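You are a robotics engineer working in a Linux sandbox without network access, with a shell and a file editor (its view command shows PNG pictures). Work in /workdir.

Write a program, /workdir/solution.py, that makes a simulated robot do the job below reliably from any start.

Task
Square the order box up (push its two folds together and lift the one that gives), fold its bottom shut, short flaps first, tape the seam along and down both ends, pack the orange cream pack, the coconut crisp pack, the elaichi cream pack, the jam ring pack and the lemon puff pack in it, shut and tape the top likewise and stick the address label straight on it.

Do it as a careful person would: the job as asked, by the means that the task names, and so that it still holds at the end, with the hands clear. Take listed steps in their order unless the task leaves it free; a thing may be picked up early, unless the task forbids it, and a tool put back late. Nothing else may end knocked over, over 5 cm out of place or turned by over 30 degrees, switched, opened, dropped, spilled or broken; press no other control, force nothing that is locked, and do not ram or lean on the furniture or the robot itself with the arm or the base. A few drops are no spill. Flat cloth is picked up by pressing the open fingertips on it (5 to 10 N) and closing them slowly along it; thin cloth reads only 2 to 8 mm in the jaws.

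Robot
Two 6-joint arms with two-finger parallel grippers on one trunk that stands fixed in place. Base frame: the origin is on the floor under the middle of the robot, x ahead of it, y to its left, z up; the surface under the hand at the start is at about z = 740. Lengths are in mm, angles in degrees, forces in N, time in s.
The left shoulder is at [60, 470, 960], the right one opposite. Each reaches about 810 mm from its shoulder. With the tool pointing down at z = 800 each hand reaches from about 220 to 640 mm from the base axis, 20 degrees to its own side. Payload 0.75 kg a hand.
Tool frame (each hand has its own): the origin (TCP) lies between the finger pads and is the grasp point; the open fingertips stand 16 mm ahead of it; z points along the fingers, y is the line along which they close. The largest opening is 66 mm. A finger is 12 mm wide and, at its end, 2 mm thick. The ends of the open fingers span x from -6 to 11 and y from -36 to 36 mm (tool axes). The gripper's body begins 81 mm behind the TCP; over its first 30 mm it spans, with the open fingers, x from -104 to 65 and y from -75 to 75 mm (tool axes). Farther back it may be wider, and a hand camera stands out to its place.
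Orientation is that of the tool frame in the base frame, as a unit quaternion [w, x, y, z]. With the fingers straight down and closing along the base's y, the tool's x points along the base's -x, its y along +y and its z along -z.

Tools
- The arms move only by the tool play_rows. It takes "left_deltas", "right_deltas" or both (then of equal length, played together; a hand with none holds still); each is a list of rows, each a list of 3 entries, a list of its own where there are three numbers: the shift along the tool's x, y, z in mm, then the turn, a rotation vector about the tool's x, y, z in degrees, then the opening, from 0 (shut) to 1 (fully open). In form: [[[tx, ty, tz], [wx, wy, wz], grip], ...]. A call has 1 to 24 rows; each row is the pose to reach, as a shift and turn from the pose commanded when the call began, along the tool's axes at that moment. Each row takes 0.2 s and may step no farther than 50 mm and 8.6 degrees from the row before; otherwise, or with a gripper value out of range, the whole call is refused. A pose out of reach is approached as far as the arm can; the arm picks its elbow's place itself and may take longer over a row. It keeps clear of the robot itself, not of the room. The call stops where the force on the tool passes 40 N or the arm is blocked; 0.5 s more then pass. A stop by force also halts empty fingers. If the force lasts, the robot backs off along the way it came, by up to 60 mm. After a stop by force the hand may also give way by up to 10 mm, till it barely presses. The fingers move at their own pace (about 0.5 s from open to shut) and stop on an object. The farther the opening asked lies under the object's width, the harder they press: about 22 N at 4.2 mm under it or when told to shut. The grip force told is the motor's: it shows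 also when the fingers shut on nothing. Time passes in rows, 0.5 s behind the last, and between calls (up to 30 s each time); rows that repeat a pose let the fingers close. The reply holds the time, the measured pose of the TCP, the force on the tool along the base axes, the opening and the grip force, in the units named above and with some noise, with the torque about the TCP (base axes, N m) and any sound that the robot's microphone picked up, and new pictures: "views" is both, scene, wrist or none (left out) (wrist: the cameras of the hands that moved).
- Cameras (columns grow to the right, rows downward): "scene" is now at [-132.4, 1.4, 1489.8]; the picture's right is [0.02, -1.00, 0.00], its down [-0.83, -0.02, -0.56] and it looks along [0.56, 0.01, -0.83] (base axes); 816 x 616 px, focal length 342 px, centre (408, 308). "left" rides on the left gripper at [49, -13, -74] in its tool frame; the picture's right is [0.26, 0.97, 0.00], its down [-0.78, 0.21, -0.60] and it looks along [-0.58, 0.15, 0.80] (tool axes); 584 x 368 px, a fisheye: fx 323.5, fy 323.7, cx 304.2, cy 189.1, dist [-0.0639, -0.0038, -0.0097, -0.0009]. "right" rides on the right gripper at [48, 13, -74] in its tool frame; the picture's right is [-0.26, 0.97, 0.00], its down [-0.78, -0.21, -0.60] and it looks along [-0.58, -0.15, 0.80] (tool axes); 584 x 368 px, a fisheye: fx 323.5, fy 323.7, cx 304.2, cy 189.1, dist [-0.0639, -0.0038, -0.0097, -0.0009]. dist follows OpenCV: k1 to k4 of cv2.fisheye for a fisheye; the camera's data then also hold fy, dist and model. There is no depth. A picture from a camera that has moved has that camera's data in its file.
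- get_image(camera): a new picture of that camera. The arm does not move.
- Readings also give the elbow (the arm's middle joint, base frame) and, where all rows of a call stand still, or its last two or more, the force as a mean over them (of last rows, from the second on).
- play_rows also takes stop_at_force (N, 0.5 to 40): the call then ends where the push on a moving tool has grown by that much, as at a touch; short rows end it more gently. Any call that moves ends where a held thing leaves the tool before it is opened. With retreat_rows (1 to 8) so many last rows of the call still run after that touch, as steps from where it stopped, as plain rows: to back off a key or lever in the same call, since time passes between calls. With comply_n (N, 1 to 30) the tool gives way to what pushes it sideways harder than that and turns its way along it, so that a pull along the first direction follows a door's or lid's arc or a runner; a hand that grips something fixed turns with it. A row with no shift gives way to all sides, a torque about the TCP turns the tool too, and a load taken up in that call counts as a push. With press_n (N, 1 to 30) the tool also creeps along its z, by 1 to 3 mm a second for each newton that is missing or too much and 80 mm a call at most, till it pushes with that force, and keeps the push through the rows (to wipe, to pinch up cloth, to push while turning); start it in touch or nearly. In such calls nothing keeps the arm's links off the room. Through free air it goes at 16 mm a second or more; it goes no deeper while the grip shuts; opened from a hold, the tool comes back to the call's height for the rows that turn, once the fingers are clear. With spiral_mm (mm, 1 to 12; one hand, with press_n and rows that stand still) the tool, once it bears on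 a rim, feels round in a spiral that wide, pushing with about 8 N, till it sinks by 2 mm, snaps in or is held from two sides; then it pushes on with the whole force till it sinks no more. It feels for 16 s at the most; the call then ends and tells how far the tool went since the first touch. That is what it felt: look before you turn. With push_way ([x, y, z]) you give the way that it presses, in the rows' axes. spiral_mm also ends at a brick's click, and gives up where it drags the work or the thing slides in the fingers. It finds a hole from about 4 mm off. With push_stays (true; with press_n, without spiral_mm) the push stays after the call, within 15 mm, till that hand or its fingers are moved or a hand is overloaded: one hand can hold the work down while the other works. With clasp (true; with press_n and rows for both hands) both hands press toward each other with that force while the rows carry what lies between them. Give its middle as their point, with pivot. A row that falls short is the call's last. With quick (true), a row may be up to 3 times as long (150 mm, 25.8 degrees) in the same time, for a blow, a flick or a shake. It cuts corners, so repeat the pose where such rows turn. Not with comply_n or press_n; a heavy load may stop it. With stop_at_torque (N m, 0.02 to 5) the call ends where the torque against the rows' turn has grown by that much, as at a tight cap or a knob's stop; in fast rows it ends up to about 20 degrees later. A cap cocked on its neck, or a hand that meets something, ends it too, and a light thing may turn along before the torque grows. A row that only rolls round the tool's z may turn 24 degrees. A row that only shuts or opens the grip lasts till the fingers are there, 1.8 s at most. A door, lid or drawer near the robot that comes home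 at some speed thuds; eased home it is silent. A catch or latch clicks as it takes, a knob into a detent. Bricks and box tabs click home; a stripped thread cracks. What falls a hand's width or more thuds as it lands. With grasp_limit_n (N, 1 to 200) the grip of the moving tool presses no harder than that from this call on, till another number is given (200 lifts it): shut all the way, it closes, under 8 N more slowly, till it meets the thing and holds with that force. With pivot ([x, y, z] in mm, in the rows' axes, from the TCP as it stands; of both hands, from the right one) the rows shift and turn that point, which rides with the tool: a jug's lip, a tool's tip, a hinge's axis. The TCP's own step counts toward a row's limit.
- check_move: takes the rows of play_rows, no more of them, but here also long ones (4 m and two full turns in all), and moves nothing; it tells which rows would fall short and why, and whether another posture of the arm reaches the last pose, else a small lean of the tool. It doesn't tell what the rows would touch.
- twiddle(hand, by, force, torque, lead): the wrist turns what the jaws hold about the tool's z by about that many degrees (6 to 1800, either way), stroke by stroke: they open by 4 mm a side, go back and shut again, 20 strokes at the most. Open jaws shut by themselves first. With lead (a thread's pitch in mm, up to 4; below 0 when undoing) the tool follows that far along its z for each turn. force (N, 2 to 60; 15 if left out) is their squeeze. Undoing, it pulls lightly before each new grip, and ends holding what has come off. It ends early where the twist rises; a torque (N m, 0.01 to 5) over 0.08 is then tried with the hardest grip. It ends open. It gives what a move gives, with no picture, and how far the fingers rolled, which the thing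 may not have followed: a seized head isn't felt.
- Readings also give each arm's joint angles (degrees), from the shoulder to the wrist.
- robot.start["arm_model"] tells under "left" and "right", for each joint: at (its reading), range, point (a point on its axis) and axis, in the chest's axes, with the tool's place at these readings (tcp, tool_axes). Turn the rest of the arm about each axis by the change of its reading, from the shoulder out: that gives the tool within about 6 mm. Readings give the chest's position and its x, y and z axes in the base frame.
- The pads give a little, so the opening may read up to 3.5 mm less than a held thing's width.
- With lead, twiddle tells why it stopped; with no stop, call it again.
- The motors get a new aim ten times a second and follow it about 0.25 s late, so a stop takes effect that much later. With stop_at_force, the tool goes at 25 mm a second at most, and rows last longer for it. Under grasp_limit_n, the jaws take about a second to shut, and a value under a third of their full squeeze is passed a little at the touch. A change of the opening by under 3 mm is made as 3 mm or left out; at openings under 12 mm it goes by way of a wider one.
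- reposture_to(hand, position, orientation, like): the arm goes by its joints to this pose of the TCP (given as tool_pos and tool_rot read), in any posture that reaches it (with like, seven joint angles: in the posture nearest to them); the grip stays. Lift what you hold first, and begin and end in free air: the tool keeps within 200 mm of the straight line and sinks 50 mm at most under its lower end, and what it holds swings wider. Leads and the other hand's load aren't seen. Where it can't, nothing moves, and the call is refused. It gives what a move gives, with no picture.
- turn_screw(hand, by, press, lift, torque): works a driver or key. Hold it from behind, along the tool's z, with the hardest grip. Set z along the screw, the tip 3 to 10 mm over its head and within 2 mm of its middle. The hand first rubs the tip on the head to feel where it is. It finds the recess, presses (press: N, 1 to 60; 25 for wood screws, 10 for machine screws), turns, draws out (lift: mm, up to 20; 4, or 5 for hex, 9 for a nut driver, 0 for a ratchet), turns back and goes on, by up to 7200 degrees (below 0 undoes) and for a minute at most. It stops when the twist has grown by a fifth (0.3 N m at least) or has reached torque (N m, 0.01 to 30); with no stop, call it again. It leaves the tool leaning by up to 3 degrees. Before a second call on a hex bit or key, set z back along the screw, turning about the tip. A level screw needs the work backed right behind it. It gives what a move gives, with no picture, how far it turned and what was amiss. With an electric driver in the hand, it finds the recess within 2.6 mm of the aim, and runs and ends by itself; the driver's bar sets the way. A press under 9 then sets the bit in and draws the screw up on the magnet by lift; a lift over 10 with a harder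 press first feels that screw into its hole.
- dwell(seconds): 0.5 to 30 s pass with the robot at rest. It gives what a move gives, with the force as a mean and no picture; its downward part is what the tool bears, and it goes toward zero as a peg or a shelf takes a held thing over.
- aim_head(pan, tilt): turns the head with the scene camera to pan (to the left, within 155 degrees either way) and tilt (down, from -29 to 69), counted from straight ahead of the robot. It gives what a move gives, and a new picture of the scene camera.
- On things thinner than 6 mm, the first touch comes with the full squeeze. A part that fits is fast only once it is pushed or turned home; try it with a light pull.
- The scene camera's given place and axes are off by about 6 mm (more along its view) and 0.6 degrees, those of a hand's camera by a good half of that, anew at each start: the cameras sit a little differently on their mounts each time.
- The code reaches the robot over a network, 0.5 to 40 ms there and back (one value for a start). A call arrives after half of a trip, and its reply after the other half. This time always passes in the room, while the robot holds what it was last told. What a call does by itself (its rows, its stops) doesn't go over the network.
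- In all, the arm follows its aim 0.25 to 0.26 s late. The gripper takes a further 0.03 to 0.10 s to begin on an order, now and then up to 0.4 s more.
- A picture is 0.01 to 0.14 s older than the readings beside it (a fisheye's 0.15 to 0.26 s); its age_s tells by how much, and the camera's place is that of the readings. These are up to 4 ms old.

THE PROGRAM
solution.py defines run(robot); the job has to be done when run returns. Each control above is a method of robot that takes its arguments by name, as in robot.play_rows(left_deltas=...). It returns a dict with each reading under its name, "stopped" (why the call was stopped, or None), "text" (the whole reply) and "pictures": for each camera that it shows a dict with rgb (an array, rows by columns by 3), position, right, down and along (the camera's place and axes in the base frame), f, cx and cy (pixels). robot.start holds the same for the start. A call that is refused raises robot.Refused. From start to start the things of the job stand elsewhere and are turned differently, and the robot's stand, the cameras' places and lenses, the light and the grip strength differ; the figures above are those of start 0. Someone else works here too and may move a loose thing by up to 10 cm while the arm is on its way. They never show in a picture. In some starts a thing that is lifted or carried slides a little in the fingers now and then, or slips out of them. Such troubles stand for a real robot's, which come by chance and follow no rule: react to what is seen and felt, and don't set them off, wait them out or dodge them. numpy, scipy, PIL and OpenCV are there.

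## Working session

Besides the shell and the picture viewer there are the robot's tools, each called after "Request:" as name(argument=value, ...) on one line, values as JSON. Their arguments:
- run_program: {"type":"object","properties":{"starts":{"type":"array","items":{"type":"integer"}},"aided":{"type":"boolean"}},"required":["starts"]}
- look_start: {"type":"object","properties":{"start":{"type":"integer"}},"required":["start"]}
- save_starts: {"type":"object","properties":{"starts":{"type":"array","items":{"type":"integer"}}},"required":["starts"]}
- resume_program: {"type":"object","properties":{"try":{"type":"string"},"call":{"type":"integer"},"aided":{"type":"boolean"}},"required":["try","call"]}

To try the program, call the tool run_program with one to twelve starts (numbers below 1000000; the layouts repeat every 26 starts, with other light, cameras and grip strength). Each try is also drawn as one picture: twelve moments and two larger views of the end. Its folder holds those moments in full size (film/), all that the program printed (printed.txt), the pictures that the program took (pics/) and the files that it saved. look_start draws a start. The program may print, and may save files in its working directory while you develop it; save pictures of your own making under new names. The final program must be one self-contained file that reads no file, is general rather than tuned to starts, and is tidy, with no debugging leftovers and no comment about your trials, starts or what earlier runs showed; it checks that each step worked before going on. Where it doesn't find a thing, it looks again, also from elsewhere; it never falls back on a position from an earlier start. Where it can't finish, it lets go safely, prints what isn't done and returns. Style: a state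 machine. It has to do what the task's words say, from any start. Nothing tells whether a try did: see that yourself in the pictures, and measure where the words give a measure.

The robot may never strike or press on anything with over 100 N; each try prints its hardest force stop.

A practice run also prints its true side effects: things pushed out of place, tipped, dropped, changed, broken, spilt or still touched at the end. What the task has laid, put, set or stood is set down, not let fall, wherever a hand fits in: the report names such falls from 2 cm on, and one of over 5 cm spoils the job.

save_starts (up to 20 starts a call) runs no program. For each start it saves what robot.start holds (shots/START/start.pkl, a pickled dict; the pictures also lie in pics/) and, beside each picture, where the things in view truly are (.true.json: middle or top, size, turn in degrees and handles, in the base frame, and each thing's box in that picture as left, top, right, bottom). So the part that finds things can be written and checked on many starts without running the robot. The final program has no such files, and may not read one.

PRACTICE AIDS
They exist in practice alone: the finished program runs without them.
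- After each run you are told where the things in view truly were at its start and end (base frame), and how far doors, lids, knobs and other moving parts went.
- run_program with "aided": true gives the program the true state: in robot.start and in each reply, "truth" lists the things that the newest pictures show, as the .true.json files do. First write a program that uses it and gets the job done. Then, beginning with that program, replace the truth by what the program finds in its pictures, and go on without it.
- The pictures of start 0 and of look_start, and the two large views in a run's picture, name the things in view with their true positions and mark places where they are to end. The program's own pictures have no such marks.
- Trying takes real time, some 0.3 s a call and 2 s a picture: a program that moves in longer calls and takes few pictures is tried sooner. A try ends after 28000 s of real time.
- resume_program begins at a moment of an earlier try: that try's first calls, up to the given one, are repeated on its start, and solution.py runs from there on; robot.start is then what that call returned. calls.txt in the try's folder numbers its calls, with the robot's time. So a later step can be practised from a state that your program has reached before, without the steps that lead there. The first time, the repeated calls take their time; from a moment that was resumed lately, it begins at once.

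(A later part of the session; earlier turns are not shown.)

```bash
cd /workdir; sed -n 720,1000p src/h_job.py
```

```text
            elif stretch is not down_last_end:
                self.see_roller()
            if stretch not in self.bare:
                return True
            if stretch is onto_seam:                    # the push on the first end has twisted the roller back
                keys = [(spot + 19 * (up_first_end in self.bare) + 8 * again, *more) for spot, *more in keys]
            self.body.heard = ''
            if stretch is down_last_end:
                edge = self.touch_last_end((-5, 5)[(self.attempt + again) % 2], 8 + 2 * again)
                keys = [(spot, edge + height, *more) for spot, height, *more in keys]
            if self.roll_tape(*keys) and self.body.heard.count('rip') >= rips:
                return True
        return False

    def touch_last_end(self, highest, force):
        """Presses the roller on the last end's edge, lower each time that it runs onto the lid instead; gives the height."""
        for height in range(highest, highest - 37, -12):
            self.roll_tape((166, height, 66), (148, height, 68, -force))
            if self.right.felt @ self.box.level_axes[0] < -3:
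                break
            self.roll_tape((148, 22, 64), (172, 22, 62))
        return max(height, -24)

    def tape_seam(self):
        body, right = self.body, self.right
        self.put_gun_aside()
        if not self.see_box().is_at(TAPE_SITE, 50 if self.left.holds else 20, 6):
            self.release_flaps()
            if getattr(self.see_box(self.box.ajar), self.box.end) != SHUT:
                return self.present_box
            self.place_box(TAPE_SITE, 15, 3)
        if self.left.holds is None:
            self.hold_box()
        self.take_gun()
        self.see_box()
        if self.gun_sag(self.edges.view) > 21:
            raise Trouble('the tape gun has slid down in the jaws')
        self.turn_gun(hanging=True)
        self.lay_tape(up_first_end, 1)
        if not self.lay_tape(onto_seam, 2):
            raise Trouble('the tape has not caught on the flaps')
        self.roll_tape((-50, 36, -10))
        self.hold_box()
        body.glide(right, postures(right.shoulder, *self.roller(-50, 40, 24)[:2])[1], 5)
        self.lay_tape(along_seam, 3)
        self.roll_tape((124, 36, 50))
        self.lay_tape(down_last_end, 1)
        self.roll_tape((208, 30, 48), (208, 70, 45))
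        return self.check_tape

    def check_tape(self):
        self.release_flaps()
        self.put_gun_aside()
        self.rest()
        if getattr(self.see_box(self.box.ajar), self.box.end) != SHUT:
            print('The flaps have sprung open.')
            return self.present_box
        if not self.box.is_at(TAPE_SITE, 50, 12):
            self.place_box(TAPE_SITE, 15, 3)
            self.rest()
            self.see_box()
        box, top, (along, across) = self.box, self.edges.view, self.box.level_axes
        seam = np.outer(range(-118, 120, 4), along)
        end = peek(self.body, self.right, box.lid - 134 * along - 20 * Z, along - Z * 0.9, 220)
        self.rest()
        down = np.outer(range(12, 42, 3), -Z)
        spots = {up_first_end: (end, down - 134 * along), onto_seam: (top, seam[:18]), along_seam: (top, seam[18:]),
                 down_last_end: (top, down + 134 * along)}
        self.bare = [stretch for stretch, (view, points) in spots.items()
                     if np.count_nonzero(~taped(view, box.lid + points, across)) > 1]
        if self.bare:
            print('Tape is missing:', ', '.join(stretch.__name__.replace('_', ' ') for stretch in self.bare))
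            return self.tape_seam
        self.done(f'shut and tape its {box.end}')
        return self.stand_upright if box.end == 'bottom' else self.take_label

    def stand_upright(self):
        if self.see_box(replace(self.box, roll=UPRIGHT)).roll != UPRIGHT:
            self.place_box(ROLL_SITE, 25, 6)
            self.roll_box(UPRIGHT, PACK_SITE)
            self.rest()
            if self.see_box(replace(self.box, roll=BOTTOM_UP)).roll != UPRIGHT:
                raise Trouble('the box has not turned')
        return self.pack

    def pack(self):
        body, arm = self.body, self.left
        name = next(iter(self.packs))
        down, spot, level = PACK_SLOTS[list(PACKS).index(name)]
        if arm.holds != 'pack' or arm.opening < 39:
            arm.hold(None)
            self.see_box()
            self.place_box(PACK_SITE, 25, 6)
            self.rest(self.right)
            self.take_pack(name)
        if arm.holds:
            inside, height = partial(in_box, self.see_box()), level + 33
            way = [inside(max(down, -10), 255), inside(down, height + 50), inside(down, height + 4), inside(spot, height + 4),
                   inside(spot, height)]
            self.approach({arm: way})
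            body.go(arm, way[1])
            body.go(arm, *way[2:], step=10)
            if arm.opening < 39:
                raise Trouble(f'the {name} has slipped out')
            arm.hold(None)
            body.grip(arm, 0.8)
            body.go(arm, inside(spot, height + 50), step=15)
            body.go(arm, inside(max(spot, -10), 255))
        del self.packs[name]
        self.done(f'pack the {name}')
        return self.pack if self.packs else self.present_box

    def take_pack(self, name):
        body, arm = self.body, self.left
        pack = self.see_pack(name)
        in_the_box = self.box.block.distance(pack.p) < 0
        if self.attempt or in_the_box:                  # a pack that has fallen may lie on top of others
            pack = self.see_pack_closely(name, pack)
        body.grip(arm, 0.87, wait=1)
        lift = self.come_to_pack_in_box(pack) if in_the_box else self.come_to_pack(name, pack)
        del body.blocks[name]
        if lift is None:
            print(f'The {name} has fallen into the box and stays as it lies.')
            return
        body.grip(arm, 0.55)
        if not 39 < arm.opening < 54:
            body.grip(arm, 0.87)
            body.go(arm, *lift)
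            raise Trouble(f'the {name} is not in the jaws')
        level = on_pack(FREE, X)[1]
        arm.hold('pack', 1.2, PACK_GRASP, PACK_GRASP, PACK_GRASP + (PACK_SHAPE - Z * 13) @ level, -level[2])
        body.go(arm, lift[0], step=10)
        body.go(arm, *lift[1:])

    def come_to_pack(self, name, pack):
        """Puts the open left hand round a pack, leaning away from the box if need be; gives the way up from there."""
        def route(pack, way, tilt):
            grasp, high = pack.p + Z * 13, vec(min(pack.p[0], 520), pack.p[1], PACK_LEVEL + 228)
            down = [on_pack(grasp + turn(way * tilt) @ shift, way, None, tilt) for shift in (Z * 107 + way * 60, Z * 42, FREE, Z * 30)]
            return down + [on_pack(grasp + turn(way * tilt) @ Z * 70, way, None, tilt), on_pack(high, way, None, tilt / 2)]

        def room(way, tilt):
            with suppress(Trouble):
                poses = route(pack, way, tilt)
                points = outline(arm, arm.solve(*poses[2][:2], posture_for(arm, poses)))[0]
                return min(self.box.block.distance(points).min(), 8) - abs(tilt) / 4 + way @ (-0.5, 1, 0)
            return -np.inf

        body, arm = self.body, self.left
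        way, tilt = max(((pack.axes[:, 0] * side, tilt) for side in (1, -1) for tilt in (0, 14, -14, 28, -28)), key=lambda v: room(*v))
        reach(body, arm, route(pack, way, tilt))
        seen = find_pack(body.look(arm), name, pack.p - 100, pack.p + 100, pack.p[2])
        if seen is None or np.linalg.norm(seen.p - pack.p) > 25:
            raise Trouble(f'the {name} has been moved')
        way = seen.axes[:, 0] * np.sign(seen.axes[:, 0] @ way)
        _, over, grasp, *lift = route(Place(seen.p + way * ((pack.p - seen.p) @ way), seen.yaw), way, tilt)
        body.go(arm, over)
        self.confirm(f'the {name}', arm, [(PACKS[name], PACK_SHAPE)], seen, 7)
        body.go(arm, grasp, step=12)
        return lift

    def come_to_pack_in_box(self, pack):
        """The same for a pack that has fallen into the box; gives None where the hand does not fit in."""
        box, twist = self.box, wrap(pack.yaw - self.box.yaw - 90, 180)
        spot, aside = box.level_axes @ (pack.p - box.centre)
        spot += (aside + 10) * np.tan(np.radians(twist))
        if abs(spot) > 62 or abs(twist) > 30:
            return None
        height, twist = max(pack.p[2] - TABLE + 7, 39), np.clip(twist / 2, -8, 8)
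        lift = [in_box(box, spot, height + 50, None, twist), in_box(box, np.clip(spot, -10, 30), 255)]
        grasp = in_box(box, spot, height, None, twist)
        self.approach({self.left: [*lift[::-1], grasp]})
        self.body.go(self.left, lift[0])
        self.body.go(self.left, grasp, step=10)
        return lift

    def take_label(self):
        body, arm = self.body, self.right
        if arm.holds != 'label':
            self.see_box()
            self.place_box(LABEL_SITE, 25, 8)
            self.rest()
            label = self.seek('the label', find_label)
            way = label.axes[:, 0]
            edge = label.p - way * 44 + Z * (0, -4, 4)[self.attempt % 3]
            route = [on_label(edge + Z * up - way * back, way, 22) for back, up in ((40, 25), (25, 0), (0, 0), (50, 56), (70, 160))]
            body.grip(arm, 0.35, wait=1)
            reach(body, arm, route)
            body.go(arm, route[1], step=10)
            body.go(arm, route[2], step=6)
            body.grip(arm, 0, wait=4)
            arm.hold('label', corners=lattice((-38, 38), (0, -35), (20, 115)))
            body.go(arm, route[3], step=5)
            body.go(arm, route[4])
        if find_label(body.look()) is not None:
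            arm.hold(None)
            raise Trouble('the label has stayed on its feeder')
        return self.lay_label

    def lay_label(self):
        """Lets the label's far end down on the lid, pins it with the left hand, and draws the right one off it."""
        body, left, right = self.body, self.left, self.right
        if right.holds == 'label':
            box = self.see_box()
            edge, finger = partial(on_label_over, box), partial(on_stuck_label, box)
            arc = [edge(57 - np.sqrt(102 ** 2 - height ** 2), height) for height in (65, 55, 45, 30, 15, 6)]
            self.approach({right: [edge(-28, 110), *arc, edge(-85, 60)], left: [finger(60, 0, gap=110), finger(35, 0), finger(-52, 0)]})
            body.go(right, edge(-28, 80), step=10)
            body.go(right, *arc, step=5, wait=1)
            body.go(left, finger(45, 0, gap=20))
            body.go(left, finger(45, 0), finger(45, 0, 6), finger(0, 0, 6), step=8)
            right.hold(None)
            body.go(right, edge(-45, 8, 0.2), wait=3)
            body.go(right, edge(-75, 8), step=4)
            body.go(right, edge(-100, 60))
            body.go(left, finger(-52, 0, 6), finger(-52, 0), finger(-52, 0, gap=30), step=10)
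        return self.rub_label

    def rub_label(self):
        self.rest()
        box = self.see_box()
        label = find_label(self.edges.view, box.lid - 150, box.lid + 150, box.lid[2], box.yaw)
        if label is None:
            print('The label is not on the box.')
            return self.take_label
        spot, aside = box.level_axes @ (label.p - box.lid) - (0, LABEL_OFF_SEAM)

        def finger(along, across, *more):
            return on_stuck_label(box, spot + along, np.clip(aside + across, -36, 120), *more)

        self.approach({self.left: [finger(0, 0, 0, 60), finger(-52, 22), finger(52, -22)]})
        for across in (0, 24, -24):
            self.body.go(self.left, finger(0, across, 0, 8), finger(0, across), *[finger(along, across, 6) for along in (0, -52, 52)],
                         finger(52, across), finger(52, across, 0, 8), step=10)
        self.body.lift_off(self.left, Z * 60)
        self.rest()
        if abs(label.yaw - box.yaw) < 10:
            self.done('stick the label on straight')
        return self.return_gun

    def return_gun(self):
        self.take_gun()
        self.put_gun(self.gun_home)
        self.rest()
        self.see_gun()
        if np.linalg.norm(self.gun.p - self.gun_home.p) > 25 or abs(wrap(self.gun.yaw - self.gun_home.yaw)) > 12:
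            raise Trouble('the tape gun is not back in its place')
        self.done('put the tape gun back')
        return None


# Angle, force, and distance from the crease and from the flap, along the way of a folding hand.
SHORT_FOLD = [(0, 0, 66, 15), (0, 0, 66, 0), (45, 3.5, 62, 0), (90, 4, 58, 0)]
OVERBEND = [(115, 4.5, 58, 0), (145, 5, 58, 0)]
SHORT_RETURN = [(115, 2), (90, 0), (70, 0), (45, 0, 80), (15, 0, 115)]
LONG_FOLD = [(0, 0), (20, 4.5), (48, 5.5), (70, 6), (85, 7), (90, 7)]


# The stretches of the tape. A key is where the roller is along and over the lid, the gun's slope, and its pushes.
def up_first_end(force):
    return [(-172, 34, -15), (-172, 30, -15), (-172, -42, -15), (-146, -42, -15, 3), *[(-124, height, -15, force) for height in (-42, -22, 8)],
            (-152, 8, -15), (-152, 34, -10)]


def onto_seam(force):
    pressing = [(spot, 12, -10, 0, force) for spot in (-116, -88, -60)]
    return [(-116, 34, -10), (-116, 30, -10), (-116, 16, -10), *pressing, (-60, 12, -10), (-60, 36, -10)]


def along_seam(force):
    pressing = [(spot, 12, slope, 0, force) for spot, slope in ((-62, 24), (-10, 25), (35, 27), (90, 38), (137, 48))]
    return [(-55, 34, 24), (-62, 30, 24), (-62, 16, 24), *pressing, (130, 16, 50), (126, 36, 50)]


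def down_last_end(force):
    """Heights after the first count from the edge. The roller leaves the edge, where it can hang, and starts lower down."""
    return [(172, 28, 60), (166, 0, 66), (166, -19, 66), (148, -19, 68, -force), (148, -36, 68, -force), (176, -36, 60), (180, 10, 58)]


def run(robot):
    Job(robot).run()
```

```bash
cd /workdir; cat src/f_things.py; cat src/g_poses.py
```

```text
# --------------------------------------------------- seeing the other things

WOOD = vec(150, 119, 85)
# Hue from and to, saturation from and to, and brightness from and to, once the wood looks like WOOD.
COLOURS = {'red': (-20, 9, 0.5, 1, 35, 999), 'tape': (18, 40, 0.58, 1, 45, 999), 'orange': (4, 34, 0.68, 1, 70, 999),
           'yellow': (43, 85, 0.5, 1, 45, 999), 'green': (95, 140, 0.35, 1, 60, 999), 'tray': (140, 175, 0.3, 1, 25, 130),
           'white': (-180, 180, 0, 0.22, 135, 999), 'steel': (-180, 180, 0, 0.25, 0, 999), 'robot': (-180, 180, 0, 0.35, 0, 85)}
PACKS = {'orange cream pack': 'orange', 'coconut crisp pack': 'white', 'elaichi cream pack': 'green',
         'jam ring pack': 'red', 'lemon puff pack': 'yellow'}


def circle(radius, count=16):
    angles = np.arange(count) * 360 / count
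    return radius * np.column_stack([cosd(angles), sind(angles), 0 * angles])


def cylinder(centre, radius, low, high):
    return np.vstack([circle(radius) + (*centre, z) for z in (low, high)])


# Shapes are lists of a colour and the corners of a convex part. The gun's x runs from its handle to its roll.
PACK_SHAPE = np.vstack([cylinder((0, 0), 23, -52, 52)[:, ::-1], lattice((-67, 67), (-23, 23), [0])])
LABEL_SHAPE = [('white', lattice((-57, 57), (-38, 38), [0]))]
HANDLE, ROLL, ROLLER = vec(-93, -17.5, 2), vec(34, 7.5, 0), vec(141.5, -50.5, 0)
GUN_SHAPE = [('tape', cylinder(ROLL[:2], 55, -22, 26)), ('red', cylinder(ROLL[:2], 37, 26, 27)),
             ('red', lattice((-153, -33), (-28, -7), (-16, 20)))]
HELD_GUN_SHAPE = [('tape', np.vstack([cylinder(ROLLER[:2], 12, -22, 26), cylinder((27, -46), 1, -22, 26)])),
                  GUN_SHAPE[0], GUN_SHAPE[2]]
PLATE = vec((-40, -34, -28), (-40, 22, -28), (66, 23, -28), (144, -48, -28), (136, -57, -28))
WHOLE_GUN_SHAPE = [*GUN_SHAPE, HELD_GUN_SHAPE[0], ('red', cylinder(ROLL[:2], 37, -23, -22)),
                   ('steel', np.vstack([PLATE, cylinder(ROLL[:2], 10, -29, -28)]))]
GUN_POINTS = np.vstack([points for _, points in WHOLE_GUN_SHAPE])
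GUN_RESTS = ((0, 0), (7, 90), (-3, 180), (-21, 270), (49, 270))  # the pitches and rolls at which it comes to rest
GUN_SIZE = vec(310, 125, 60)
GUN_LEVEL, PACK_LEVEL = TABLE + 28, TABLE + 24


@dataclass(frozen=True)
class Place:
    p: np.ndarray
    yaw: float

    @property
    def axes(self):
        return turn(Z * self.yaw)


def white_balance(views):
    """The gains that give the table's wood its usual colour in one camera's pictures."""
    spots, logs = lattice(range(280, 900, 8), range(-550, 600, 8), [TABLE]), []
    for view in views:
        pixels = np.rint(view.pixel(spots)).astype(int)
        ahead = (spots - view.p) @ view.R[:, 2] > 0.6 * np.linalg.norm(spots - view.p, axis=1)
        columns, rows = pixels[ahead & (pixels >= 0).all(1) & (pixels < view.rgb.shape[1::-1]).all(1)].T
        logs.append(np.log(view.rgb[rows, columns] + 1.0))
    red, green, blue = np.vstack(logs).T
    wood = (red - blue > 0.25) & (np.abs(red - green - 0.27) < 0.23) & (np.abs(red - 4.65) < 0.85)
    if wood.sum() < 200:
        raise Trouble('a camera does not show the table')
    return WOOD / np.exp(np.median(red[wood]) - vec(0, np.median((red - green)[wood]), np.median((red - blue)[wood])))


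def coloured(view, colour):
    """1 where a picture has this colour and 0 elsewhere."""
    hsv = cv2.cvtColor(cv2.GaussianBlur((view.rgb * view.gains).astype(np.float32), (0, 0), 0.6), cv2.COLOR_RGB2HSV)
    hsv[..., 0] = wrap(hsv[..., 0])
    limits = np.reshape(COLOURS[colour], (3, 2))
    return ((hsv >= limits[:, 0]) & (hsv <= limits[:, 1])).all(2).astype(np.float32)


def without(view, *solids):
    """A picture with convex solids, given by their corners, blacked out."""
    view = copy(view)
    view.rgb = view.rgb.copy()
    for corners in solids:
        cv2.fillConvexPoly(view.rgb, cv2.convexHull(np.rint(view.pixel(corners.reshape(-1, 3))).astype(np.int32)), (0, 0, 0))
    return view


def sample(view, image, points):
    """A picture's values at a grid of points of the room."""
    pixels = view.pixel(points).astype(np.float32)
    return cv2.remap(image, pixels[..., 0], pixels[..., 1], cv2.INTER_LINEAR)


def level_grid(low, high, z, pitch):
    xs, ys = np.meshgrid(np.arange(low[0], high[0], pitch), np.arange(low[1], high[1], pitch), indexing='ij')
    return np.dstack([xs, ys, np.full(xs.shape, float(z))])


def best_bar(grid, mask, length, width, yaws=range(0, 180, 6)):
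    """Where on a level grid a bar of this size holds most of a mask, with little of it round about."""
    pitch = grid[1, 0, 0] - grid[0, 0, 0]
    offsets = level_grid(*np.outer((-1, 1), (1, 1)) * (pitch * (int(length * 0.75 / pitch) + 5)) + [[0], [1]], 0, pitch)
    found = []
    for yaw in yaws:
        over = (np.abs(offsets @ turn(Z * yaw))[..., :2] - (length / 2, width / 2)).max(2)
        inside, ring = over < 0, (over > 3) & (over < 18)
        response = cv2.filter2D(mask, -1, inside / inside.sum() - ring / ring.sum(), borderType=cv2.BORDER_CONSTANT)
        found.append((response.max(), yaw, response.argmax()))
    share, yaw, index = max(found)
    return Place(grid.reshape(-1, 3)[index], yaw), share


class Silhouette:
    """Rates how well a coloured shape covers its colours in a picture; the robot may hide parts of it."""

    def __init__(self, view, shape, p, R, miss=1.0, margin=45):
        self.view, self.shape = view, shape
        pixels = view.pixel(p + np.vstack([points for _, points in shape]) @ R.T)
        size = np.linalg.norm(p - view.p) / view.focal[0]
        self.corner, self.zoom = pixels.min(0) - margin / size, size * np.sqrt(65 / margin)
        self.size = np.clip((np.ptp(pixels, axis=0) + 2 * margin / size) * self.zoom, 8, 600).astype(int)
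        self.crop = np.column_stack([np.eye(2), -self.corner]) * self.zoom
        seen = 1 - coloured(view, 'robot')
        gains = [(coloured(view, colour) * (1 + miss) - miss) * seen for colour, _ in shape]
        self.gains = [cv2.warpAffine(gain, self.crop, self.size.tolist()) for gain in gains]

    def cover(self, p, R):
        """The summed agreement and the area of the shape at this pose."""
        parts = np.zeros(self.size[::-1], np.uint8)
        placed = [p + points @ R.T for _, points in self.shape]
        for i in np.argsort([-np.linalg.norm(points.mean(0) - self.view.p) for points in placed]).tolist():
            pixels = (self.view.pixel(placed[i]) - self.corner) * self.zoom
            cv2.fillConvexPoly(parts, cv2.convexHull(np.rint(pixels * 16).astype(np.int32)), i + 1, cv2.LINE_8, 4)
        return sum(gain[parts == i + 1].sum() for i, gain in enumerate(self.gains)), max(1, np.count_nonzero(parts))

    def fit(self, pose, steps, *others):
        """The parameters of pose() that fit this and other pictures best, sought from zero on, and the share that agrees."""
        def cover(values):
            return np.sum([each.cover(*pose(values)) for each in (self, *others)], axis=0)

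        best, scale = np.zeros(len(steps)), 1.0
        score, area = cover(best)
        moves = np.array([move for move in np.ndindex((3,) * len(steps)) if 0 < np.count_nonzero(np.subtract(move, 1)) < 3])
        for _ in range(60):
            tries = best + (moves - 1) * steps * scale
            covers = np.array([cover(values) for values in tries])
            pick = covers[:, 0].argmax()
            if covers[pick, 0] > score:
                best, (score, area) = tries[pick], covers[pick]
            elif scale < 0.1:
                break
            else:
                scale /= 2
        return best, score / area


def fit_place(view, shape, place, miss=1.0):
    """Refines where a level thing lies; also gives the share of it that has the right colours."""
    found, share = Silhouette(view, shape, place.p, place.axes, miss).fit(
        lambda v: (place.p + place.axes @ (v[0], v[1], 0), turn(Z * (place.yaw + v[2]))), vec(6, 6, 4))
    return Place(place.p + place.axes @ (found[0], found[1], 0), place.yaw + found[2]), share


def find_label(view, low=(520, -330), high=(850, 0), level=LABEL_LEVEL, yaw=0):
    """The label lying level, on its feeder unless told otherwise, or None."""
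    grid = level_grid(low, high, level, 2.0)
    place, share = best_bar(grid, sample(view, coloured(view, 'white'), grid), 114, 76, yaw + np.arange(-45, 45, 5))
    return fit_place(view, LABEL_SHAPE, place, 0.3)[0] if share > 0.4 else None


def find_gun(view, low=(200, -720), high=(900, 300)):
    """The tape gun lying on the table with its roll up, or None."""
    grid = level_grid(low, high, GUN_LEVEL + 26, 3.0)
    radius = np.linalg.norm(level_grid((-57, -57), (58, 58), 0, 3.0), axis=2)
    core, rim = (cv2.filter2D(sample(view, coloured(view, colour), grid), -1, spot / spot.sum())
                 for colour, spot in (('red', radius < 35), ('tape', np.abs(radius - 47) < 8)))
    if (core * rim).max() < 0.15:
        return None
    roll, red = grid.reshape(-1, 3)[(core * rim).argmax()] - Z * 26, coloured(view, 'red')
    handles = [roll + (lattice(range(-150, -35, 5), (-24, -17, -10), [0]) - ROLL) @ turn(Z * yaw).T
               for yaw in range(-180, 180, 3)]
    yaw = 3 * cv2.blur(sample(view, red, np.array(handles)).mean(1), (1, 5)).argmax() - 180
    place, share = fit_place(view, GUN_SHAPE, Place(roll - turn(Z * yaw) @ ROLL, yaw))
    return place if share > 0.3 else None


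def fallen_gun(x, y, yaw, pitch, roll):
    """The position and axes of a gun that touches the table with its lowest point and has its roll over x, y."""
    R = turn(Z * yaw) @ turn(Y * pitch) @ turn(X * roll)
    return np.append((x, y) - (R @ ROLL)[:2], TABLE - (GUN_POINTS @ R[2]).min()), R


def find_roll(view, others):
    """Roughly where the roll of a fallen gun is, by its tape with the red handle near it, and the picture; or None."""
    view, grid = without(view, *others), level_grid((200, -700), (900, 200), GUN_LEVEL + 15, 6.0)
    tape, red = (cv2.blur(sample(view, coloured(view, colour), grid), (size, size)) for colour, size in (('tape', 13), ('red', 55)))
    rating = tape * np.minimum(red / 0.005, 1)
    return (grid.reshape(-1, 3)[rating.argmax()], view) if rating.max() > 0.2 else None


def fit_fallen_gun(views, spot):
    """The position and axes of a gun that lies on a face or an edge, or leans on something, with its tape at a spot."""
    def seed(anchor, *angles):
        p, R = fallen_gun(0, 0, *angles)
        anchor = p + R @ anchor
        return vec(*(views[0].on_level(views[0].pixel(spot), anchor[2]) - anchor)[:2], *angles)

    def agreement(values):
        return sum(each.cover(*fallen_gun(*values))[0] for each in (first, *others))

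    def fit(pitch, roll, leaning):
        seeds = (seed(anchor, yaw, pitch, roll) for yaw in range(0, 360, 12) for anchor in (ROLL, (ROLL + ROLLER) / 2))
        values, steps = max(seeds, key=agreement), vec(8, 8, 8, 8 * leaning, 12 * leaning)
        values = values + first.fit(lambda change: fallen_gun(*(values + change)), steps, *others)[0]
        return agreement(values) * (0.88 if leaning else 1) * (np.linalg.norm(values[:2] - spot[:2]) < 100), values

    first, *others = (Silhouette(view, WHOLE_GUN_SHAPE, spot, np.eye(3), 0.3, 150) for view in views)
    fits = [fit(*angles, False) for angles in GUN_RESTS] + [fit(35, roll, True) for roll in range(0, 360, 90)]
    return fallen_gun(*max(fits, key=lambda found: found[0])[1])


def find_roller(view, pose):
    """The slant and the sideways shift with which pose() puts the roller's black end face on a dark spot; else zeros."""
    face = ROLLER + 27 * Z + np.vstack([circle(3, 8), circle(8, 8)])
    tries = lattice(np.arange(-9, 9.1, 0.4), range(-36, 37, 3), [0])[:, :2]
    poses, red = [pose(*values) for values in tries], np.log(view.rgb[..., 0].astype(np.float32) + 8)
    inner, middle, outer = (sample(view, red, np.array([p + (face + Z * side) @ R.T for p, R in poses])).mean(1)
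                            for side in (-8, 0, 8))
    contrast = np.minimum(inner, outer) - middle - ((tries / (30, 100)) ** 2).sum(1)
    return tries[contrast.argmax()] * (contrast.max() > 0.2)


def find_pack(view, name, low, high, level=PACK_LEVEL, keep_off=()):
    """A pack lying on this level outside the given blocks, or None."""
    grid = level_grid(low, high, level, 3.0)
    mask = sample(view, coloured(view, PACKS[name]), grid)
    for block in keep_off:
        mask[block.distance(grid) < 20] = 0
    place, share = best_bar(grid, mask, 135, 52)
    return fit_place(view, [(PACKS[name], PACK_SHAPE)], place, 0.1)[0] if share > 0.2 else None


def taped(view, spots, across):
    """For each spot of a seam, whether there is tape on both its sides; hidden spots count as taped."""
    bright, warm, _ = chroma(view)
    grid = spots[:, None] + np.outer((-48, -42, 42, 48, -9, -6, 6, 9), across)
    bright, warm, hidden = (sample(view, image, grid) for image in (bright, warm, coloured(view, 'robot')))
    card = hidden[:, :4] < 0.1
    if not card.any():
        return np.ones(len(spots), bool)
    tape = (warm - np.median(warm[:, :4][card]) > 0.25) | (bright - np.median(bright[:, :4][card]) > 0.3)
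    return (tape | (cv2.dilate(hidden, np.ones((3, 3))) > 0.1))[:, 4:].reshape(-1, 2, 2).any(2).all(1)


# ------------------------------------------------------------- hand poses
# A pose is (position, axes, grip, push). "Along" is the box's length, towards its left end.

FREE = np.zeros(3)
HEEL, TOE = vec(-4, 0, 17), vec(8, 0, 17)               # the two corners of the fingertips
PAD = vec(2, 0, 17)


def lean(side, angle):
    """The way of fingers that point down from a hand leaning over to one side."""
    return -Z * cosd(angle) - unit(side) * sind(angle)


def touch(point, R, contact, grip=None, push=FREE):
    """The pose that puts a point of the tool at a place."""
    return point - R @ contact, R, grip, push


def raised(pose, shift):
    return pose[0] + shift, pose[1], pose[2], FREE


def sweep(pose, keys, count=5):
    """Poses along straight stretches between lists of a pose function's arguments."""
    return [pose(*values) for one, other in zip(keys, keys[1:]) for values in np.linspace(one, other, count + 1)[1:]]


def on_folds(box, shear, force=0.0, gap=0.0):
    """The left fingertips standing on the table at one fold of the flat box, the right pushing and lifting the other."""
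    along, across = box.level_axes
    fold, tilt = vec(box.x, box.y, TABLE) + 130 * along, np.interp(shear, (50, 90), (12, 46))
    chord = -along * (260 + 180 * cosd(shear)) + Z * 176 * (sind(shear) - sind(2))
    out, rise = along * (4 * sind(shear) + gap), Z * np.interp(shear, (20, 70), (4, -5))
    return (touch(fold + out + along * 12 * cosd(tilt), frame(lean(along, tilt), across), HEEL, 0.8,
                  along * (unit(chord) @ along) * force - Z * min(force, 3)),
            touch(fold + chord - out - 8 * along + rise, frame(-Z, -across), TIP * Z, 0.8, -unit(chord) * force))


def on_ridge(box, shear, force=0.0, gap=0.0, lift=0.0):
    """The right hand astride the upper right edge of the lying box: one fingertip on top, the other against the wall."""
    along = box.level_axes[0]
    ridge = vec(box.x, box.y, TABLE + 8) - along * (134 + 180 * cosd(shear)) + Z * 180 * sind(shear)
    inset = 48 - 22 * np.tan(np.radians(max(shear, 58) - 90))
    return touch(ridge + along * (inset - gap) + Z * lift, frame(lean(-along, 25), along), PAD + 26.5 * Y, 0.8,
                 along * min(force, 2.5) * (shear < 105) - Z * force)


def on_flat(box, shear, force=0.0, lift=0.0):
    """Both hands pressing the lying box flat, to slide it."""
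    along, top = box.level_axes[0], vec(box.x, box.y, TABLE + 7 + 180 * sind(shear) + lift)
    return [touch(top + along * spot, turn(Z * (box.yaw + twist)) @ frame(lean(X, 10), Y), HEEL, 0.8, -Z * force)
            for twist, spot in ((-45, 70), (180, -50 - 180 * cosd(shear)))]


def on_corners(box, force=0.0, gap=0.0, lift=0.0):
    """Both hands astride opposite upright edges of the shut box, to slide it."""
    along, across = box.level_axes
    corner, out = along * 134 - across * 94, unit(along - across)
    return [touch(box.lid + side * (corner + out * gap) + Z * lift, frame(lean(side * Y - X / 2, 8), np.cross(side * out, Z)),
                  vec(13, 0, -8), 0.8, -side * out * force) for side in (1, -1)]


def on_flap_tops(box, grip, lift=0.0):
    """Both hands pinching the upright short flaps from above."""
    along, angles = box.level_axes[0], getattr(box, box.end)[1::2]
    return [(box.centre + side * along * (132 - 76 * sind(angle)) + Z * (49 + 76 * cosd(angle) + lift),
             frame(lean(side * Y - X, max(6, lift / 3)), along), grip, FREE) for side, angle in zip((1, -1), angles)]


def on_ends(middle, yaw, roll, dip, force=0.0, gap=0.0):
    """Both hands clasping the end walls: the left with shut fingers as a pivot, the right with open ones."""
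    along, across, _ = turn(Z * yaw).T
    return [touch(middle + side * along * (133 + gap),
                  turn(across * -side * dip) @ turn(along * roll) @ frame(-side * along, side * across), PAD,
                  float(side < 0), -side * along * force) for side in (1, -1)]


def on_short_flap(box, side, angle, force=0.0, radius=58.0, gap=0.0):
    """A hand folding the short flap at one end; it can bend the flap on into the box."""
    along, across = box.level_axes
    end = side * along
    normal = end * cosd(angle) + Z * sind(angle)
    early = np.clip(1 - angle / 60, 0, 1)
    way = lean(end, 15 + 15 * early) if side > 0 else lean(end * (1 - 0.7 * early) + across * early, 15 + 10 * early)
    point = box.centre + end * 130 + Z * 49 + radius * (Z * cosd(angle) - end * sind(angle)) + normal * (4 + gap)
    return touch(point, frame(way, side * across), TOE + (PAD - TOE) * np.clip((angle - 65) / 25, 0, 1), 0.5, -normal * force)


def pinning_short_flap(box, angle, force=0.0, radius=58.0, gap=0.0):
    """The right hand folding its short flap with shut fingers, which leave room for a long flap."""
    along, across = box.level_axes
    normal = -along * cosd(angle) + Z * sind(angle)
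    point = (box.centre - along * 130 + Z * 49 + radius * (Z * cosd(angle) + along * sind(angle)) + normal * (4 + gap)
             + across * np.interp(radius, (25, 58), (12, 0)))
    return touch(point, frame(lean(-along, 30 * (1 - angle / 90)), along), vec(2, 2, 17), 0, -normal * force)


def on_long_flap(box, side, angle, force=0.0, gap=0.0):
    """The left (side -1) or right (side 1) hand folding a long flap; the left ends astride the seam."""
    along, across = box.level_axes
    normal = side * across * cosd(angle) + Z * sind(angle)
    spot = 45 - side * np.interp(angle, (20, 45, 70, 85), (12, 20, 28, 30))
    if side < 0:
        tilt = np.interp(angle, (0, 20, 45, 70, 85, 90), (0, 5, 20, 20, 12, 0))
        R = turn(along * tilt) @ turn(Z * (min(box.yaw, 130) - 25)) @ frame(lean(X, 35 - angle / 4.5), Y)
        contact = TOE + (HEEL - TOE) * np.clip(angle / 60, 0, 1) - 24 * Y
    else:
        R = frame(lean(across - along * 0.6, 45), along)
        contact = min((HEEL, TOE), key=lambda corner: normal @ R @ corner)
    point = (box.centre + along * spot + side * across * 90 + Z * 53
             + 70 * (Z * cosd(angle) - side * across * sind(angle)) + normal * (4 + gap))
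    return touch(point, R, contact, 0.72 * (side < 0), -normal * force)


def on_long_flaps(box, *values):
    return [on_long_flap(box, side, *values) for side in (-1, 1)]


def beside_seam(box, force=0.0, gap=0.0):
    """The left hand holding the box by the far edge of its upper face."""
    along, across = box.level_axes
    R = frame(lean(along / 2 - across, 18), along + across / 2)
    return touch(box.lid + along * 75 - across * 80 + Z * (2 + gap), R, HEEL, 0.1, -Z * force)


def on_handle(gun):
    """The grasp of the gun's handle, aslant so that its end comes to rest against the hand."""
    ahead, aside, _ = gun.axes.T
    return gun.p - gun.axes @ GUN_GRASP - 3 * ahead, frame(lean(-ahead, GUN_SLANT), aside)


def gun_in_hand(slant, *shift):
    """The held gun's position and axes in the tool frame, from its seat: its slant and its shift along its own axes."""
    axes = turn(Y * (slant + 180))
    return axes @ (GUN_GRASP + shift), axes


@dataclass(frozen=True)
class Pinch:
    """A hold from above on a spot of the gun, which can swing in it. The tool's y is to the gun's left (side 1) or right."""
    spot: np.ndarray
    yaw: float
    side: int
    slant: float
    tilt: float

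    def at(self, point):
        ahead, left, _ = turn(Z * self.yaw).T
        return touch(point, turn(ahead * self.tilt) @ frame(lean(-ahead, self.slant), self.side * left), PINCH)[:2]

    def towards(self, other, part):
        return replace(self, **{name: getattr(self, name) * (1 - part) + getattr(other, name) * part for name in ('yaw', 'slant', 'tilt')})


def on_roll(arm, point, force=0.0):
    """Fingertips pressing on the roll of the lying gun, from a hand that leans back the more the farther away it is."""
    outwards = (point - arm.shoulder) * (1, 1, 0)
    way = lean(-outwards, np.interp(np.linalg.norm(outwards), (560, 750), (12, 48)))
    return touch(point, frame(way, np.cross(Z, outwards)), TOE, 0.3, -Z * force)


def on_pack(point, way, grip=None, tilt=0.0):
    """The grasp of a pack whose length lies this way."""
    return touch(point, turn(way * tilt) @ frame(lean(way, 20), np.cross(way, Z)), PACK_GRASP, grip)


def in_box(box, spot, height, grip=None, twist=0.0):
    """The grasp of a pack that lies across the open box; the hand only just fits between the long walls."""
    along, across = box.level_axes
    return on_pack(vec(box.x, box.y, TABLE + height) + along * spot - across * 10, turn(Z * twist) @ across, grip)


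def on_label(point, way, dip, grip=None):
    """The grasp of the label's edge, with one finger above it and one below."""
    return touch(point, frame(way * cosd(dip) - Z * sind(dip), Z), TIP * Z, grip)


def on_label_over(box, spot, height, grip=None):
    """The same grasp over the label's place on the lid."""
    along, across = box.level_axes
    return on_label(box.lid + along * spot + across * LABEL_OFF_SEAM + Z * height, along, 30, grip)


def on_stuck_label(box, spot, aside, force=0.0, gap=0.0):
    """Fingertips on the label's place, leaning so far that they slide."""
    along, across = box.level_axes
    point = box.lid + along * spot + across * (LABEL_OFF_SEAM + aside) + Z * gap
    return touch(point, frame(lean(along, 28), across), HEEL, 0.3, -Z * force)


LABEL_OFF_SEAM = -46.0
GUN_GRASP, GUN_SLANT, GUN_SEAT = vec(54, 17.3, 10), 30.0, vec(33, 0, 0, 0)
PINCH_SPOTS = [vec(spot, *HANDLE[1:]) for spot in (-125, -100, -65)]
PINCH, PACK_GRASP = vec(2, 0, 9), vec(2, 0, 13)
```

```bash
cd /workdir; cat src/b_arms.py; cat src/d_paths.py
```

```text
# -------------------------------------------------------------------- arms

TIP = 16.0                                              # fingertips ahead of the TCP
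SAG = vec(0, 0.15, -0.10, 0, 0, 0)                      # motors rest this far off their aim ...
SAG_PER_NM = vec(0, 0.145, 0.155, 0.45, 0.30, 0.5)      # ... and this much more under load
GIVE_PER_NM = vec(0.8, 0.21, 0.25, 0.9, 0.45, 4.5)       # what they give to a push on the tool
DRAG = vec(0.08, 0.20, 0.14, 0.17, 0.25, 0.30)          # friction makes them trail by this ...
DRAG_PER_NM = vec(0, 0.085, 0.105, 0.40, 0.05, 0.3)     # ... and by this much more under load
MOST_TORQUE = 10.0                                      # the shoulder cannot bear much more (N m)


class Arm:
    """One arm. Poses are true ones: joint offsets, sag and friction are allowed for here."""

    def __init__(self, name, reading):
        self.name = name
        self.side = 1 if name == 'left' else -1
        self.signs = vec(-1, 1, 1, -1, 1, -1) if name == 'left' else np.ones(6)
        self.shoulder = np.array(reading['chest position']) + reading['arm_model'][name]['point'][1]
        self.offset = np.zeros(6)
        self.mount = (np.zeros(3), np.eye(3))
        self.way = np.zeros(6)
        self.push = np.zeros(3)
        self.hold(None)
        self.read(reading)
        self.grip = min(1.0, self.opening / 66)
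        self.aim = (self.read_p, self.read_R)
        self.goal_q = self.q

    def hold(self, thing, weight=0.0, middle=TIP * Z, contact=TIP * Z, corners=(), underside=Z):
        """Notes what the hand holds, with its points and the side that is to stay down, in tool axes."""
        self.holds, self.load, self.contact, self.underside = thing, (weight, middle), contact, underside
        self.carried = np.reshape(corners, (-1, 3))

    def read(self, reading):
        self.motors = np.array(reading[self.name + '_joint angles'])[[0, 1, 3, 4, 5, 6]] * self.signs
        self.read_p = np.array(reading[self.name + '_tool_pos'])
        self.read_R = from_quat(reading[self.name + '_tool_rot'])
        self.force = np.array(reading[self.name + '_wrist_force'])
        self.opening = reading[self.name + '_opening']

    @property
    def q(self):
        return self.motors + self.offset

    @property
    def pose(self):
        """Where the tool is."""
        p, R = chain(self.shoulder, self.q)[:2]
        p0, R0 = chain(self.shoulder, self.motors)[:2]
        return self.read_p + p - p0, R @ R0.T @ self.read_R

    @property
    def goal(self):
        """Where the tool was last sent."""
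        return chain(self.shoulder, self.goal_q)[:2]

    @property
    def lag(self):
        """How far the point of contact is held off its goal."""
        (p, R), (goal_p, goal_R) = self.pose, self.goal
        return p - goal_p + (R - goal_R) @ self.contact

    def solve(self, p, R, near=None):
        """The joint angles for a pose that lie nearest to the given ones."""
        near = self.goal_q if near is None else near
        found = postures(self.shoulder, p, R)
        if not found:
            raise Trouble(f'the {self.name} arm cannot reach {np.round(p)}')
        return min(found, key=lambda q: np.abs(q - near).sum())

    def torque(self, q):
        """What the weight of the arm and its load puts on each joint (N m)."""
        p, R, points, axes = chain(self.shoulder, q)
        shoulder, elbow, wrist = points[1:4]
        weights = [((shoulder + elbow) / 2, 7.8, 2), (elbow + 0.35 * (wrist - elbow), 3.1, 3),
                   (elbow + 0.8 * (wrist - elbow), 3.9, 4), (wrist + 40 * R[:, 2], 1.2, 5),
                   (wrist + 100 * R[:, 2] - 10 * R[:, 0], 6.4, 6), (p + R @ self.load[1], self.load[0], 6)]
        torque = np.zeros(6)
        for at, newtons, joints in weights:
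            torque[:joints] += newtons / 1000 * (np.cross(at - points, -Z) * axes).sum(1)[:joints]
        return torque

    def give(self, q):
        """How the joints yield (degrees) to a newton along each axis at the point of contact."""
        p, R, points, axes = chain(self.shoulder, q)
        return GIVE_PER_NM[:, None] * np.cross(axes, p + R @ self.contact - points) / 1000

    @property
    def felt(self):
        """The force with which the tool pushes, from how far the joints are held off their aim."""
        give, off = self.give(self.q), self.q - self.goal_q
        trust = 1 / vec(0.1, 0.2, 0.2, 0.3, 0.25, 0.5)
        return self.push - np.linalg.lstsq(give * trust[:, None], off * trust, rcond=None)[0]

    def command(self, q, way, push):
        """The pose to command so that the joints, moving this way, rest at q and push with this force."""
        torque = self.torque(q)
        lead = (DRAG + DRAG_PER_NM * np.abs(torque)) * way - SAG - SAG_PER_NM * torque + self.give(q) @ push
        return chain(self.shoulder, q - self.offset + lead)[:2]

    def plan(self, path):
        """Rows (joints, way, commanded pose, grip, push) along a path of (position, axes, grip, push)."""
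        q, way, rows = self.goal_q, self.way, []
        for p, R, grip, push in path:
            new = self.solve(p, R, q)
            if joint_room(new - self.offset) < min(1, joint_room(q - self.offset) - 0.1) or np.abs(new - q).max() > 22:
                raise Trouble(f'the {self.name} arm has no posture for {np.round(p)}')
            q, way = new, np.clip(way + (new - q) / 0.15, -1, 1)
            rows.append((q, way, self.command(q, way, push), grip, push))
        return rows


class Body:
    """The robot: both arms and the cameras."""

    def __init__(self, robot):
        self.robot = robot
        self.left, self.right = self.arms = Arm('left', robot.start), Arm('right', robot.start)
        self.head_shift, self.head_turn = np.zeros(3), np.eye(3)
        self.gains = {}
        self.blocks = {}
        self.heard = ''

    def call(self, name, **arguments):
        try:
            reply = getattr(self.robot, name)(**arguments)
        except self.robot.Refused as refusal:
            raise Trouble(f'{name} was refused: {refusal}') from None
        if 'left_tool_pos' in reply:
            for arm in self.arms:
                arm.read(reply)
        self.heard += str(reply.get('heard', ''))
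        return reply

    def look(self, arm=None):
        """A picture from an arm's camera or, with none, from the head's."""
        name = arm.name if arm else 'scene'
        self.call('dwell', seconds=0.5)
        view = View(self.call('get_image', camera=name)['pictures'][name])
        view.arm, view.gains = arm, self.gains.get(name)
        if arm is None:
            view.p, view.R = view.p + self.head_shift, self.head_turn @ view.R
        else:
            p, view.tool = arm.pose
            to_true = view.tool @ arm.read_R.T
            view.p = p + to_true @ (view.p - arm.read_p) + view.tool @ arm.mount[0]
            view.R = view.tool @ arm.mount[1] @ arm.read_R.T @ view.R
            view.q = arm.q
        return view

    def _send(self, arm, q, aim):
        like = np.insert((q - arm.offset) * arm.signs, 2, 0.0)
        return self.call('reposture_to', hand=arm.name, position=aim[0].tolist(), orientation=to_quat(aim[1]), like=like.tolist())

    def _after_stop(self, moved):
        """A stop cancels the aims of both arms. Those that moved stay where they are; one that held still pushes again."""
        for arm in self.arms:
            if arm in moved:
                arm.goal_q, arm.push = arm.q, np.zeros(3)
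                arm.aim = arm.command(arm.q, arm.way, arm.push)
            try:
                self._send(arm, arm.goal_q, arm.aim)
            except Trouble:
                arm.aim = (arm.read_p, arm.read_R)

    def swing(self, arm, q, splits=3):
        """Takes an arm through free air to these joint angles, in halves if the whole way is refused."""
        way = np.clip(arm.way + (q - arm.q) / 0.15, -1, 1)
        aim = arm.command(q, way, np.zeros(3))
        try:
            reply = self._send(arm, q, aim)
        except Trouble:
            if not splits:
                raise
            self.swing(arm, (arm.goal_q + q) / 2, splits - 1)
            return self.swing(arm, q, splits - 1)
        arm.goal_q, arm.way, arm.aim, arm.push = q, way, aim, np.zeros(3)
        if reply['stopped']:
            self._after_stop([arm])
            raise Trouble(reply['stopped'].split(';')[0])

    def glide(self, arm, q, legs):
        """Takes the point of contact along a straight line by the joints, which also gets past a straight wrist."""
        start = arm.goal_q
        ends = [p + R @ arm.contact for p, R, *_ in (chain(arm.shoulder, start), chain(arm.shoulder, q))]
        for k in np.linspace(0, 1, legs + 1)[1:]:
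            now = start + (q - start) * k
            for _ in range(10):
                p, R = chain(arm.shoulder, now)[:2]
                at = p + R @ arm.contact
                now[:3] += np.linalg.solve(jacobian(arm.shoulder, now, at)[:3, :3], ends[0] + (ends[1] - ends[0]) * k - at)
            self.swing(arm, now)

    def move(self, routes, step=24.0, spin=6.0, wait=0):
        """Moves arms in step along their lists of (position, axes, grip, push); None keeps a value."""
        paths = {arm: [(*arm.goal, arm.grip, arm.push)] for arm in routes}
        for i in range(max(map(len, routes.values()))):
            legs, count = {}, 1
            for arm, route in routes.items():
                old = paths[arm][-1]
                new = tuple(route[min(i, len(route) - 1)]) + (None,) * 3
                p, R, grip, push = (was if now is None else now for was, now in zip(old, new))
                shift, twist, more = p - old[0], turn_of(old[1].T @ R), push - old[3]
                legs[arm] = (old, shift, twist, grip, more)
                count = max(count, np.linalg.norm(shift) / step + np.linalg.norm(more) / 3,
                            np.linalg.norm(twist) / spin + np.linalg.norm(more) / 10)
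            count = int(np.ceil(count - 1e-6))
            for arm, (old, shift, twist, grip, more) in legs.items():
                paths[arm] += [(old[0] + shift * k / count, old[1] @ turn(twist * k / count), grip,
                                old[3] + more * k / count) for k in range(1, count + 1)]
        plans = {arm: arm.plan(path[1:] + path[-1:] * wait) for arm, path in paths.items()}
        for first in range(0, len(next(iter(plans.values()))), 24):
            self._play({arm: rows[first:first + 24] for arm, rows in plans.items()})

    def _play(self, plans):
        deltas = {arm.name + '_deltas': [[(arm.aim[1].T @ (p - arm.aim[0])).tolist(),
                                          turn_of(arm.aim[1].T @ R).tolist(), float(grip)]
                                         for _, _, (p, R), grip, _ in rows] for arm, rows in plans.items()}
        reply = self.call('play_rows', **deltas)
        if reply['stopped'] or any('out of reach' in key for key in reply):
            reached = min(np.abs([row[0] for row in rows] - arm.q).sum(1).argmin() for arm, rows in plans.items())
            for arm, rows in plans.items():
                _, arm.way, _, arm.grip, _ = rows[reached]
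            self._after_stop(plans)
            if 'left the tool' in str(reply['stopped']) and all(arm.holds is None and arm.grip > 0.5 for arm in plans):
                return self._play({arm: rows[reached:] for arm, rows in plans.items()})
            raise Trouble((reply['stopped'] or 'a hand fell short of its path').split(';')[0])
        for arm, rows in plans.items():
            arm.goal_q, arm.way, arm.aim, arm.grip, arm.push = rows[-1]

    def go(self, arm, *route, **options):
        self.move({arm: route}, **options)

    def both(self, *pairs, **options):
        self.move(dict(zip(self.arms, zip(*pairs))), **options)

    def grip(self, arm, grip, wait=3):
        self.go(arm, (None, None, grip), wait=wait)

    def lift_off(self, arm, *shifts):
        """Ends a push and takes the hand through these shifts from where it is."""
        p, R = arm.goal
        self.go(arm, (p, R, None, np.zeros(3)), *[(p + shift, R) for shift in shifts], step=15)


# ------------------------------------------------------- ways through free air

class Block:
    """A box-shaped piece of the room that the arms keep out of."""

    def __init__(self, centre, size, axes=np.eye(3)):
        self.centre, self.half, self.axes = np.asarray(centre, float), np.asarray(size, float) / 2, axes

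    @property
    def corners(self):
        return self.centre + (lattice(*[(-1, 1)] * 3) * self.half) @ self.axes.T

    def distance(self, points):
        over = np.abs((points - self.centre) @ self.axes) - self.half
        return np.linalg.norm(np.maximum(over, 0), axis=-1) + np.minimum(over.max(-1), 0)


FURNITURE = [Block((600, 0, TABLE - 200), (2000, 2000, 400)), Block((-330, 0, 433), (1000, 1400, 800)),
             Block((-170, 0, 1200), (200, 200, 800))]


def lattice(xs, ys, zs):
    return np.stack(np.meshgrid(xs, ys, zs), -1).reshape(-1, 3).astype(float)


PALM = np.vstack([lattice((-22, 22), np.linspace(-76, 76, 7), (-97, -71)), lattice((40, 62), (-24, 24), (-90, -70)),
                  lattice((-42, 20), (-35, 0, 35), (-120, -150, -175, -200)),
                  *(lattice([x], (-23, 23), [z]) for x, z in ((-100, -92), (-117, -117), (-80, -135), (-70, -100)))])
FINGER = vec((-4, 1, 17), (8, 1, 17), (-11, 10, 0), (11, 10, 0), (-19, 20, -25), (16, 20, -25), (-27, 25, -48),
             (27, 25, -48), (-19, 5, -25), (16, 5, -25))


def outline(arm, q):
    """Balls (centres and radii) that cover an arm and what it carries."""
    p, R, joints, _ = chain(arm.shoulder, q)
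    finger = FINGER + Y * arm.grip * 33
    hand = p + np.vstack([PALM, finger, finger * (1, -1, 1), arm.carried]) @ R.T
    links = np.vstack([np.linspace(joints[1], joints[2], 7), np.linspace(joints[2], joints[3], 9)])
    return np.vstack([hand, links]), np.repeat((0.0, 40.0), (len(hand), len(links)))


def clearance(body, arm, q):
    """How far an arm at these joint angles stays from the room and from the other arm."""
    points, radii = outline(arm, q)
    other = body.left if arm is body.right else body.right
    others, other_radii = outline(other, other.goal_q)
    room = min((block.distance(points) - radii).min() for block in FURNITURE + list(body.blocks.values()))
    return min(room, (cdist(points, others) - radii[:, None] - other_radii).min() - 10)


def joint_gap(one, other):
    return np.abs((other - one) * (3, 3, 2, 1, 1, 0.6)).sum(-1)


def leg_is_free(body, arm, one, other):
    """Whether the straight way between two nodes (joint angles, margin) keeps its distance and spares what is carried."""
    count = int(joint_gap(one[0], other[0]) / 7) + 2
    strain = max(MOST_TORQUE, *(arm.torque(q)[1] + 0.1 for q, _ in (one, other)))
    for i in sorted(range(count), key=lambda i: -(i & -i)):
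        q = one[0] + (other[0] - one[0]) * i / count
        margin = min(30, one[1] + 3 * i, other[1] + 3 * (count - i))
        if (clearance(body, arm, q) < margin or (chain(arm.shoulder, q)[1] @ arm.underside)[2] > 0.55
                or arm.torque(q)[1] > strain):
            return False
    return True


def find_way(body, arm, goal):
    """Joint angles to pass through on a free way to the goal: two trees of ways grow towards each other."""
    def node(q):
        return q, min(30, clearance(body, arm, q) - 3)

    def nearest(tree, q):
        return min(tree, key=lambda way: joint_gap(way[-1][0], q))

    def shortened(way):
        last = next(i for i in range(len(way) - 1, 0, -1) if i == 1 or leg_is_free(body, arm, way[0], way[i]))
        return [way[last][0]] + (shortened(way[last:]) if last < len(way) - 1 else [])

    random, ends = np.random.default_rng(0), [node(arm.goal_q), node(goal)]
    if leg_is_free(body, arm, *ends):
        return [goal]
    trees = [[[end]] for end in ends]
    for attempt in range(3000):
        own, other = trees[attempt % 2], trees[1 - attempt % 2]
        q = goal + (arm.goal_q - goal) * random.uniform(0, 1, 2).repeat(3)
        q[:3] += (REST[arm.name][:3] - q[:3]) * random.uniform(0, 1)
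        q = q + random.normal(0, 1, 6) * (15, 12, 12, 25, 25, 25) * min(2, attempt / 30)
        way = nearest(own, q)
        new = node(way[-1][0] + (q - way[-1][0]) * min(1, random.uniform(30, 200) / joint_gap(way[-1][0], q)))
        if joint_room(new[0]) < 8 or abs(new[0][4]) < 10 or new[1] < min(30, way[-1][1] + 5) or arm.torque(new[0])[1] > MOST_TORQUE:
            continue
        if leg_is_free(body, arm, way[-1], new):
            own.append(way + [new])
            rest = nearest(other, new[0])
            if leg_is_free(body, arm, new, rest[-1]):
                way = own[-1] + rest[::-1]
                return shortened(way[::-1] if attempt % 2 else way)
    raise Trouble(f'the {arm.name} arm finds no free way')


def travel(body, arm, goal):
    """Takes an arm to these joint angles without touching anything."""
    for end in find_way(body, arm, goal):
        start = arm.goal_q
        count = int(np.abs((end - start) / (40, 30, 30, 50, 40, 70)).max()) + 1
        for q in np.linspace(start, end, count + 1)[1:]:
            body.swing(arm, q)


def posture_for(arm, route, margin=4):
    """Joint angles for the first pose of a route from which the arm can follow all of it with most room."""
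    rated = []
    for first in postures(arm.shoulder, *route[0][:2]):
        q, room = first, joint_room(first)
        for (p0, R0, *_), (p1, R1, *_) in zip(route, route[1:]):
            twist = turn_of(R0.T @ R1)
            count = int(max(np.linalg.norm(p1 - p0) / 30, np.linalg.norm(twist) / 6)) + 1
            for k in np.linspace(0, 1, count + 1)[1:]:
                found = postures(arm.shoulder, p0 + (p1 - p0) * k, R0 @ turn(twist * k))
                new = min(found, key=lambda near: np.abs(near - q).sum(), default=q + 90)
                room = min(room, joint_room(new), abs(new[4]) - 4, 2 * (22 - np.abs(new - q).max()))
                q = new
        if room > margin:
            rated.append((min(room, 20) - np.abs(first - arm.goal_q).sum() / 100, first))
    if not rated:
        raise Trouble(f'the {arm.name} arm has no posture for {np.round(route[0][0])}')
    return max(rated, key=lambda item: item[0])[1]


def reach(body, arm, route):
    """Takes an arm to the first pose of a route, in a posture that can follow the rest of it."""
    travel(body, arm, posture_for(arm, route))


def peek(body, arm, target, way, distance):
    """A picture of a place from this distance with a hand's camera, looking this way or, if that is too far, more outwards."""
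    along, down = unit(vec(-0.58, 0.15 * arm.side, 0.8)), unit(vec(-0.78, 0.21 * arm.side, -0.6))
    outwards = unit((target - arm.shoulder) * (1, 1, 0))
    for sight in (unit(way + outwards * more) for more in (0, 0.3, 0.6, 1)):
        options = []
        for up in (Z, -Z, X, -X, Y, -Y):
            if abs(up @ sight) < 0.9:
                R = frame(sight, up) @ frame(along, down).T
                p = target - sight * distance - R @ vec(48.5, -13 * arm.side, -74)
                options += [q for q in postures(arm.shoulder, p, R) if joint_room(q) > 6 and clearance(body, arm, q) > 25]
        if options:
            travel(body, arm, min(options, key=lambda q: np.abs(q - arm.q).sum()))
            return body.look(arm)
    raise Trouble(f'the {arm.name} arm cannot look at {np.round(target)}')
```

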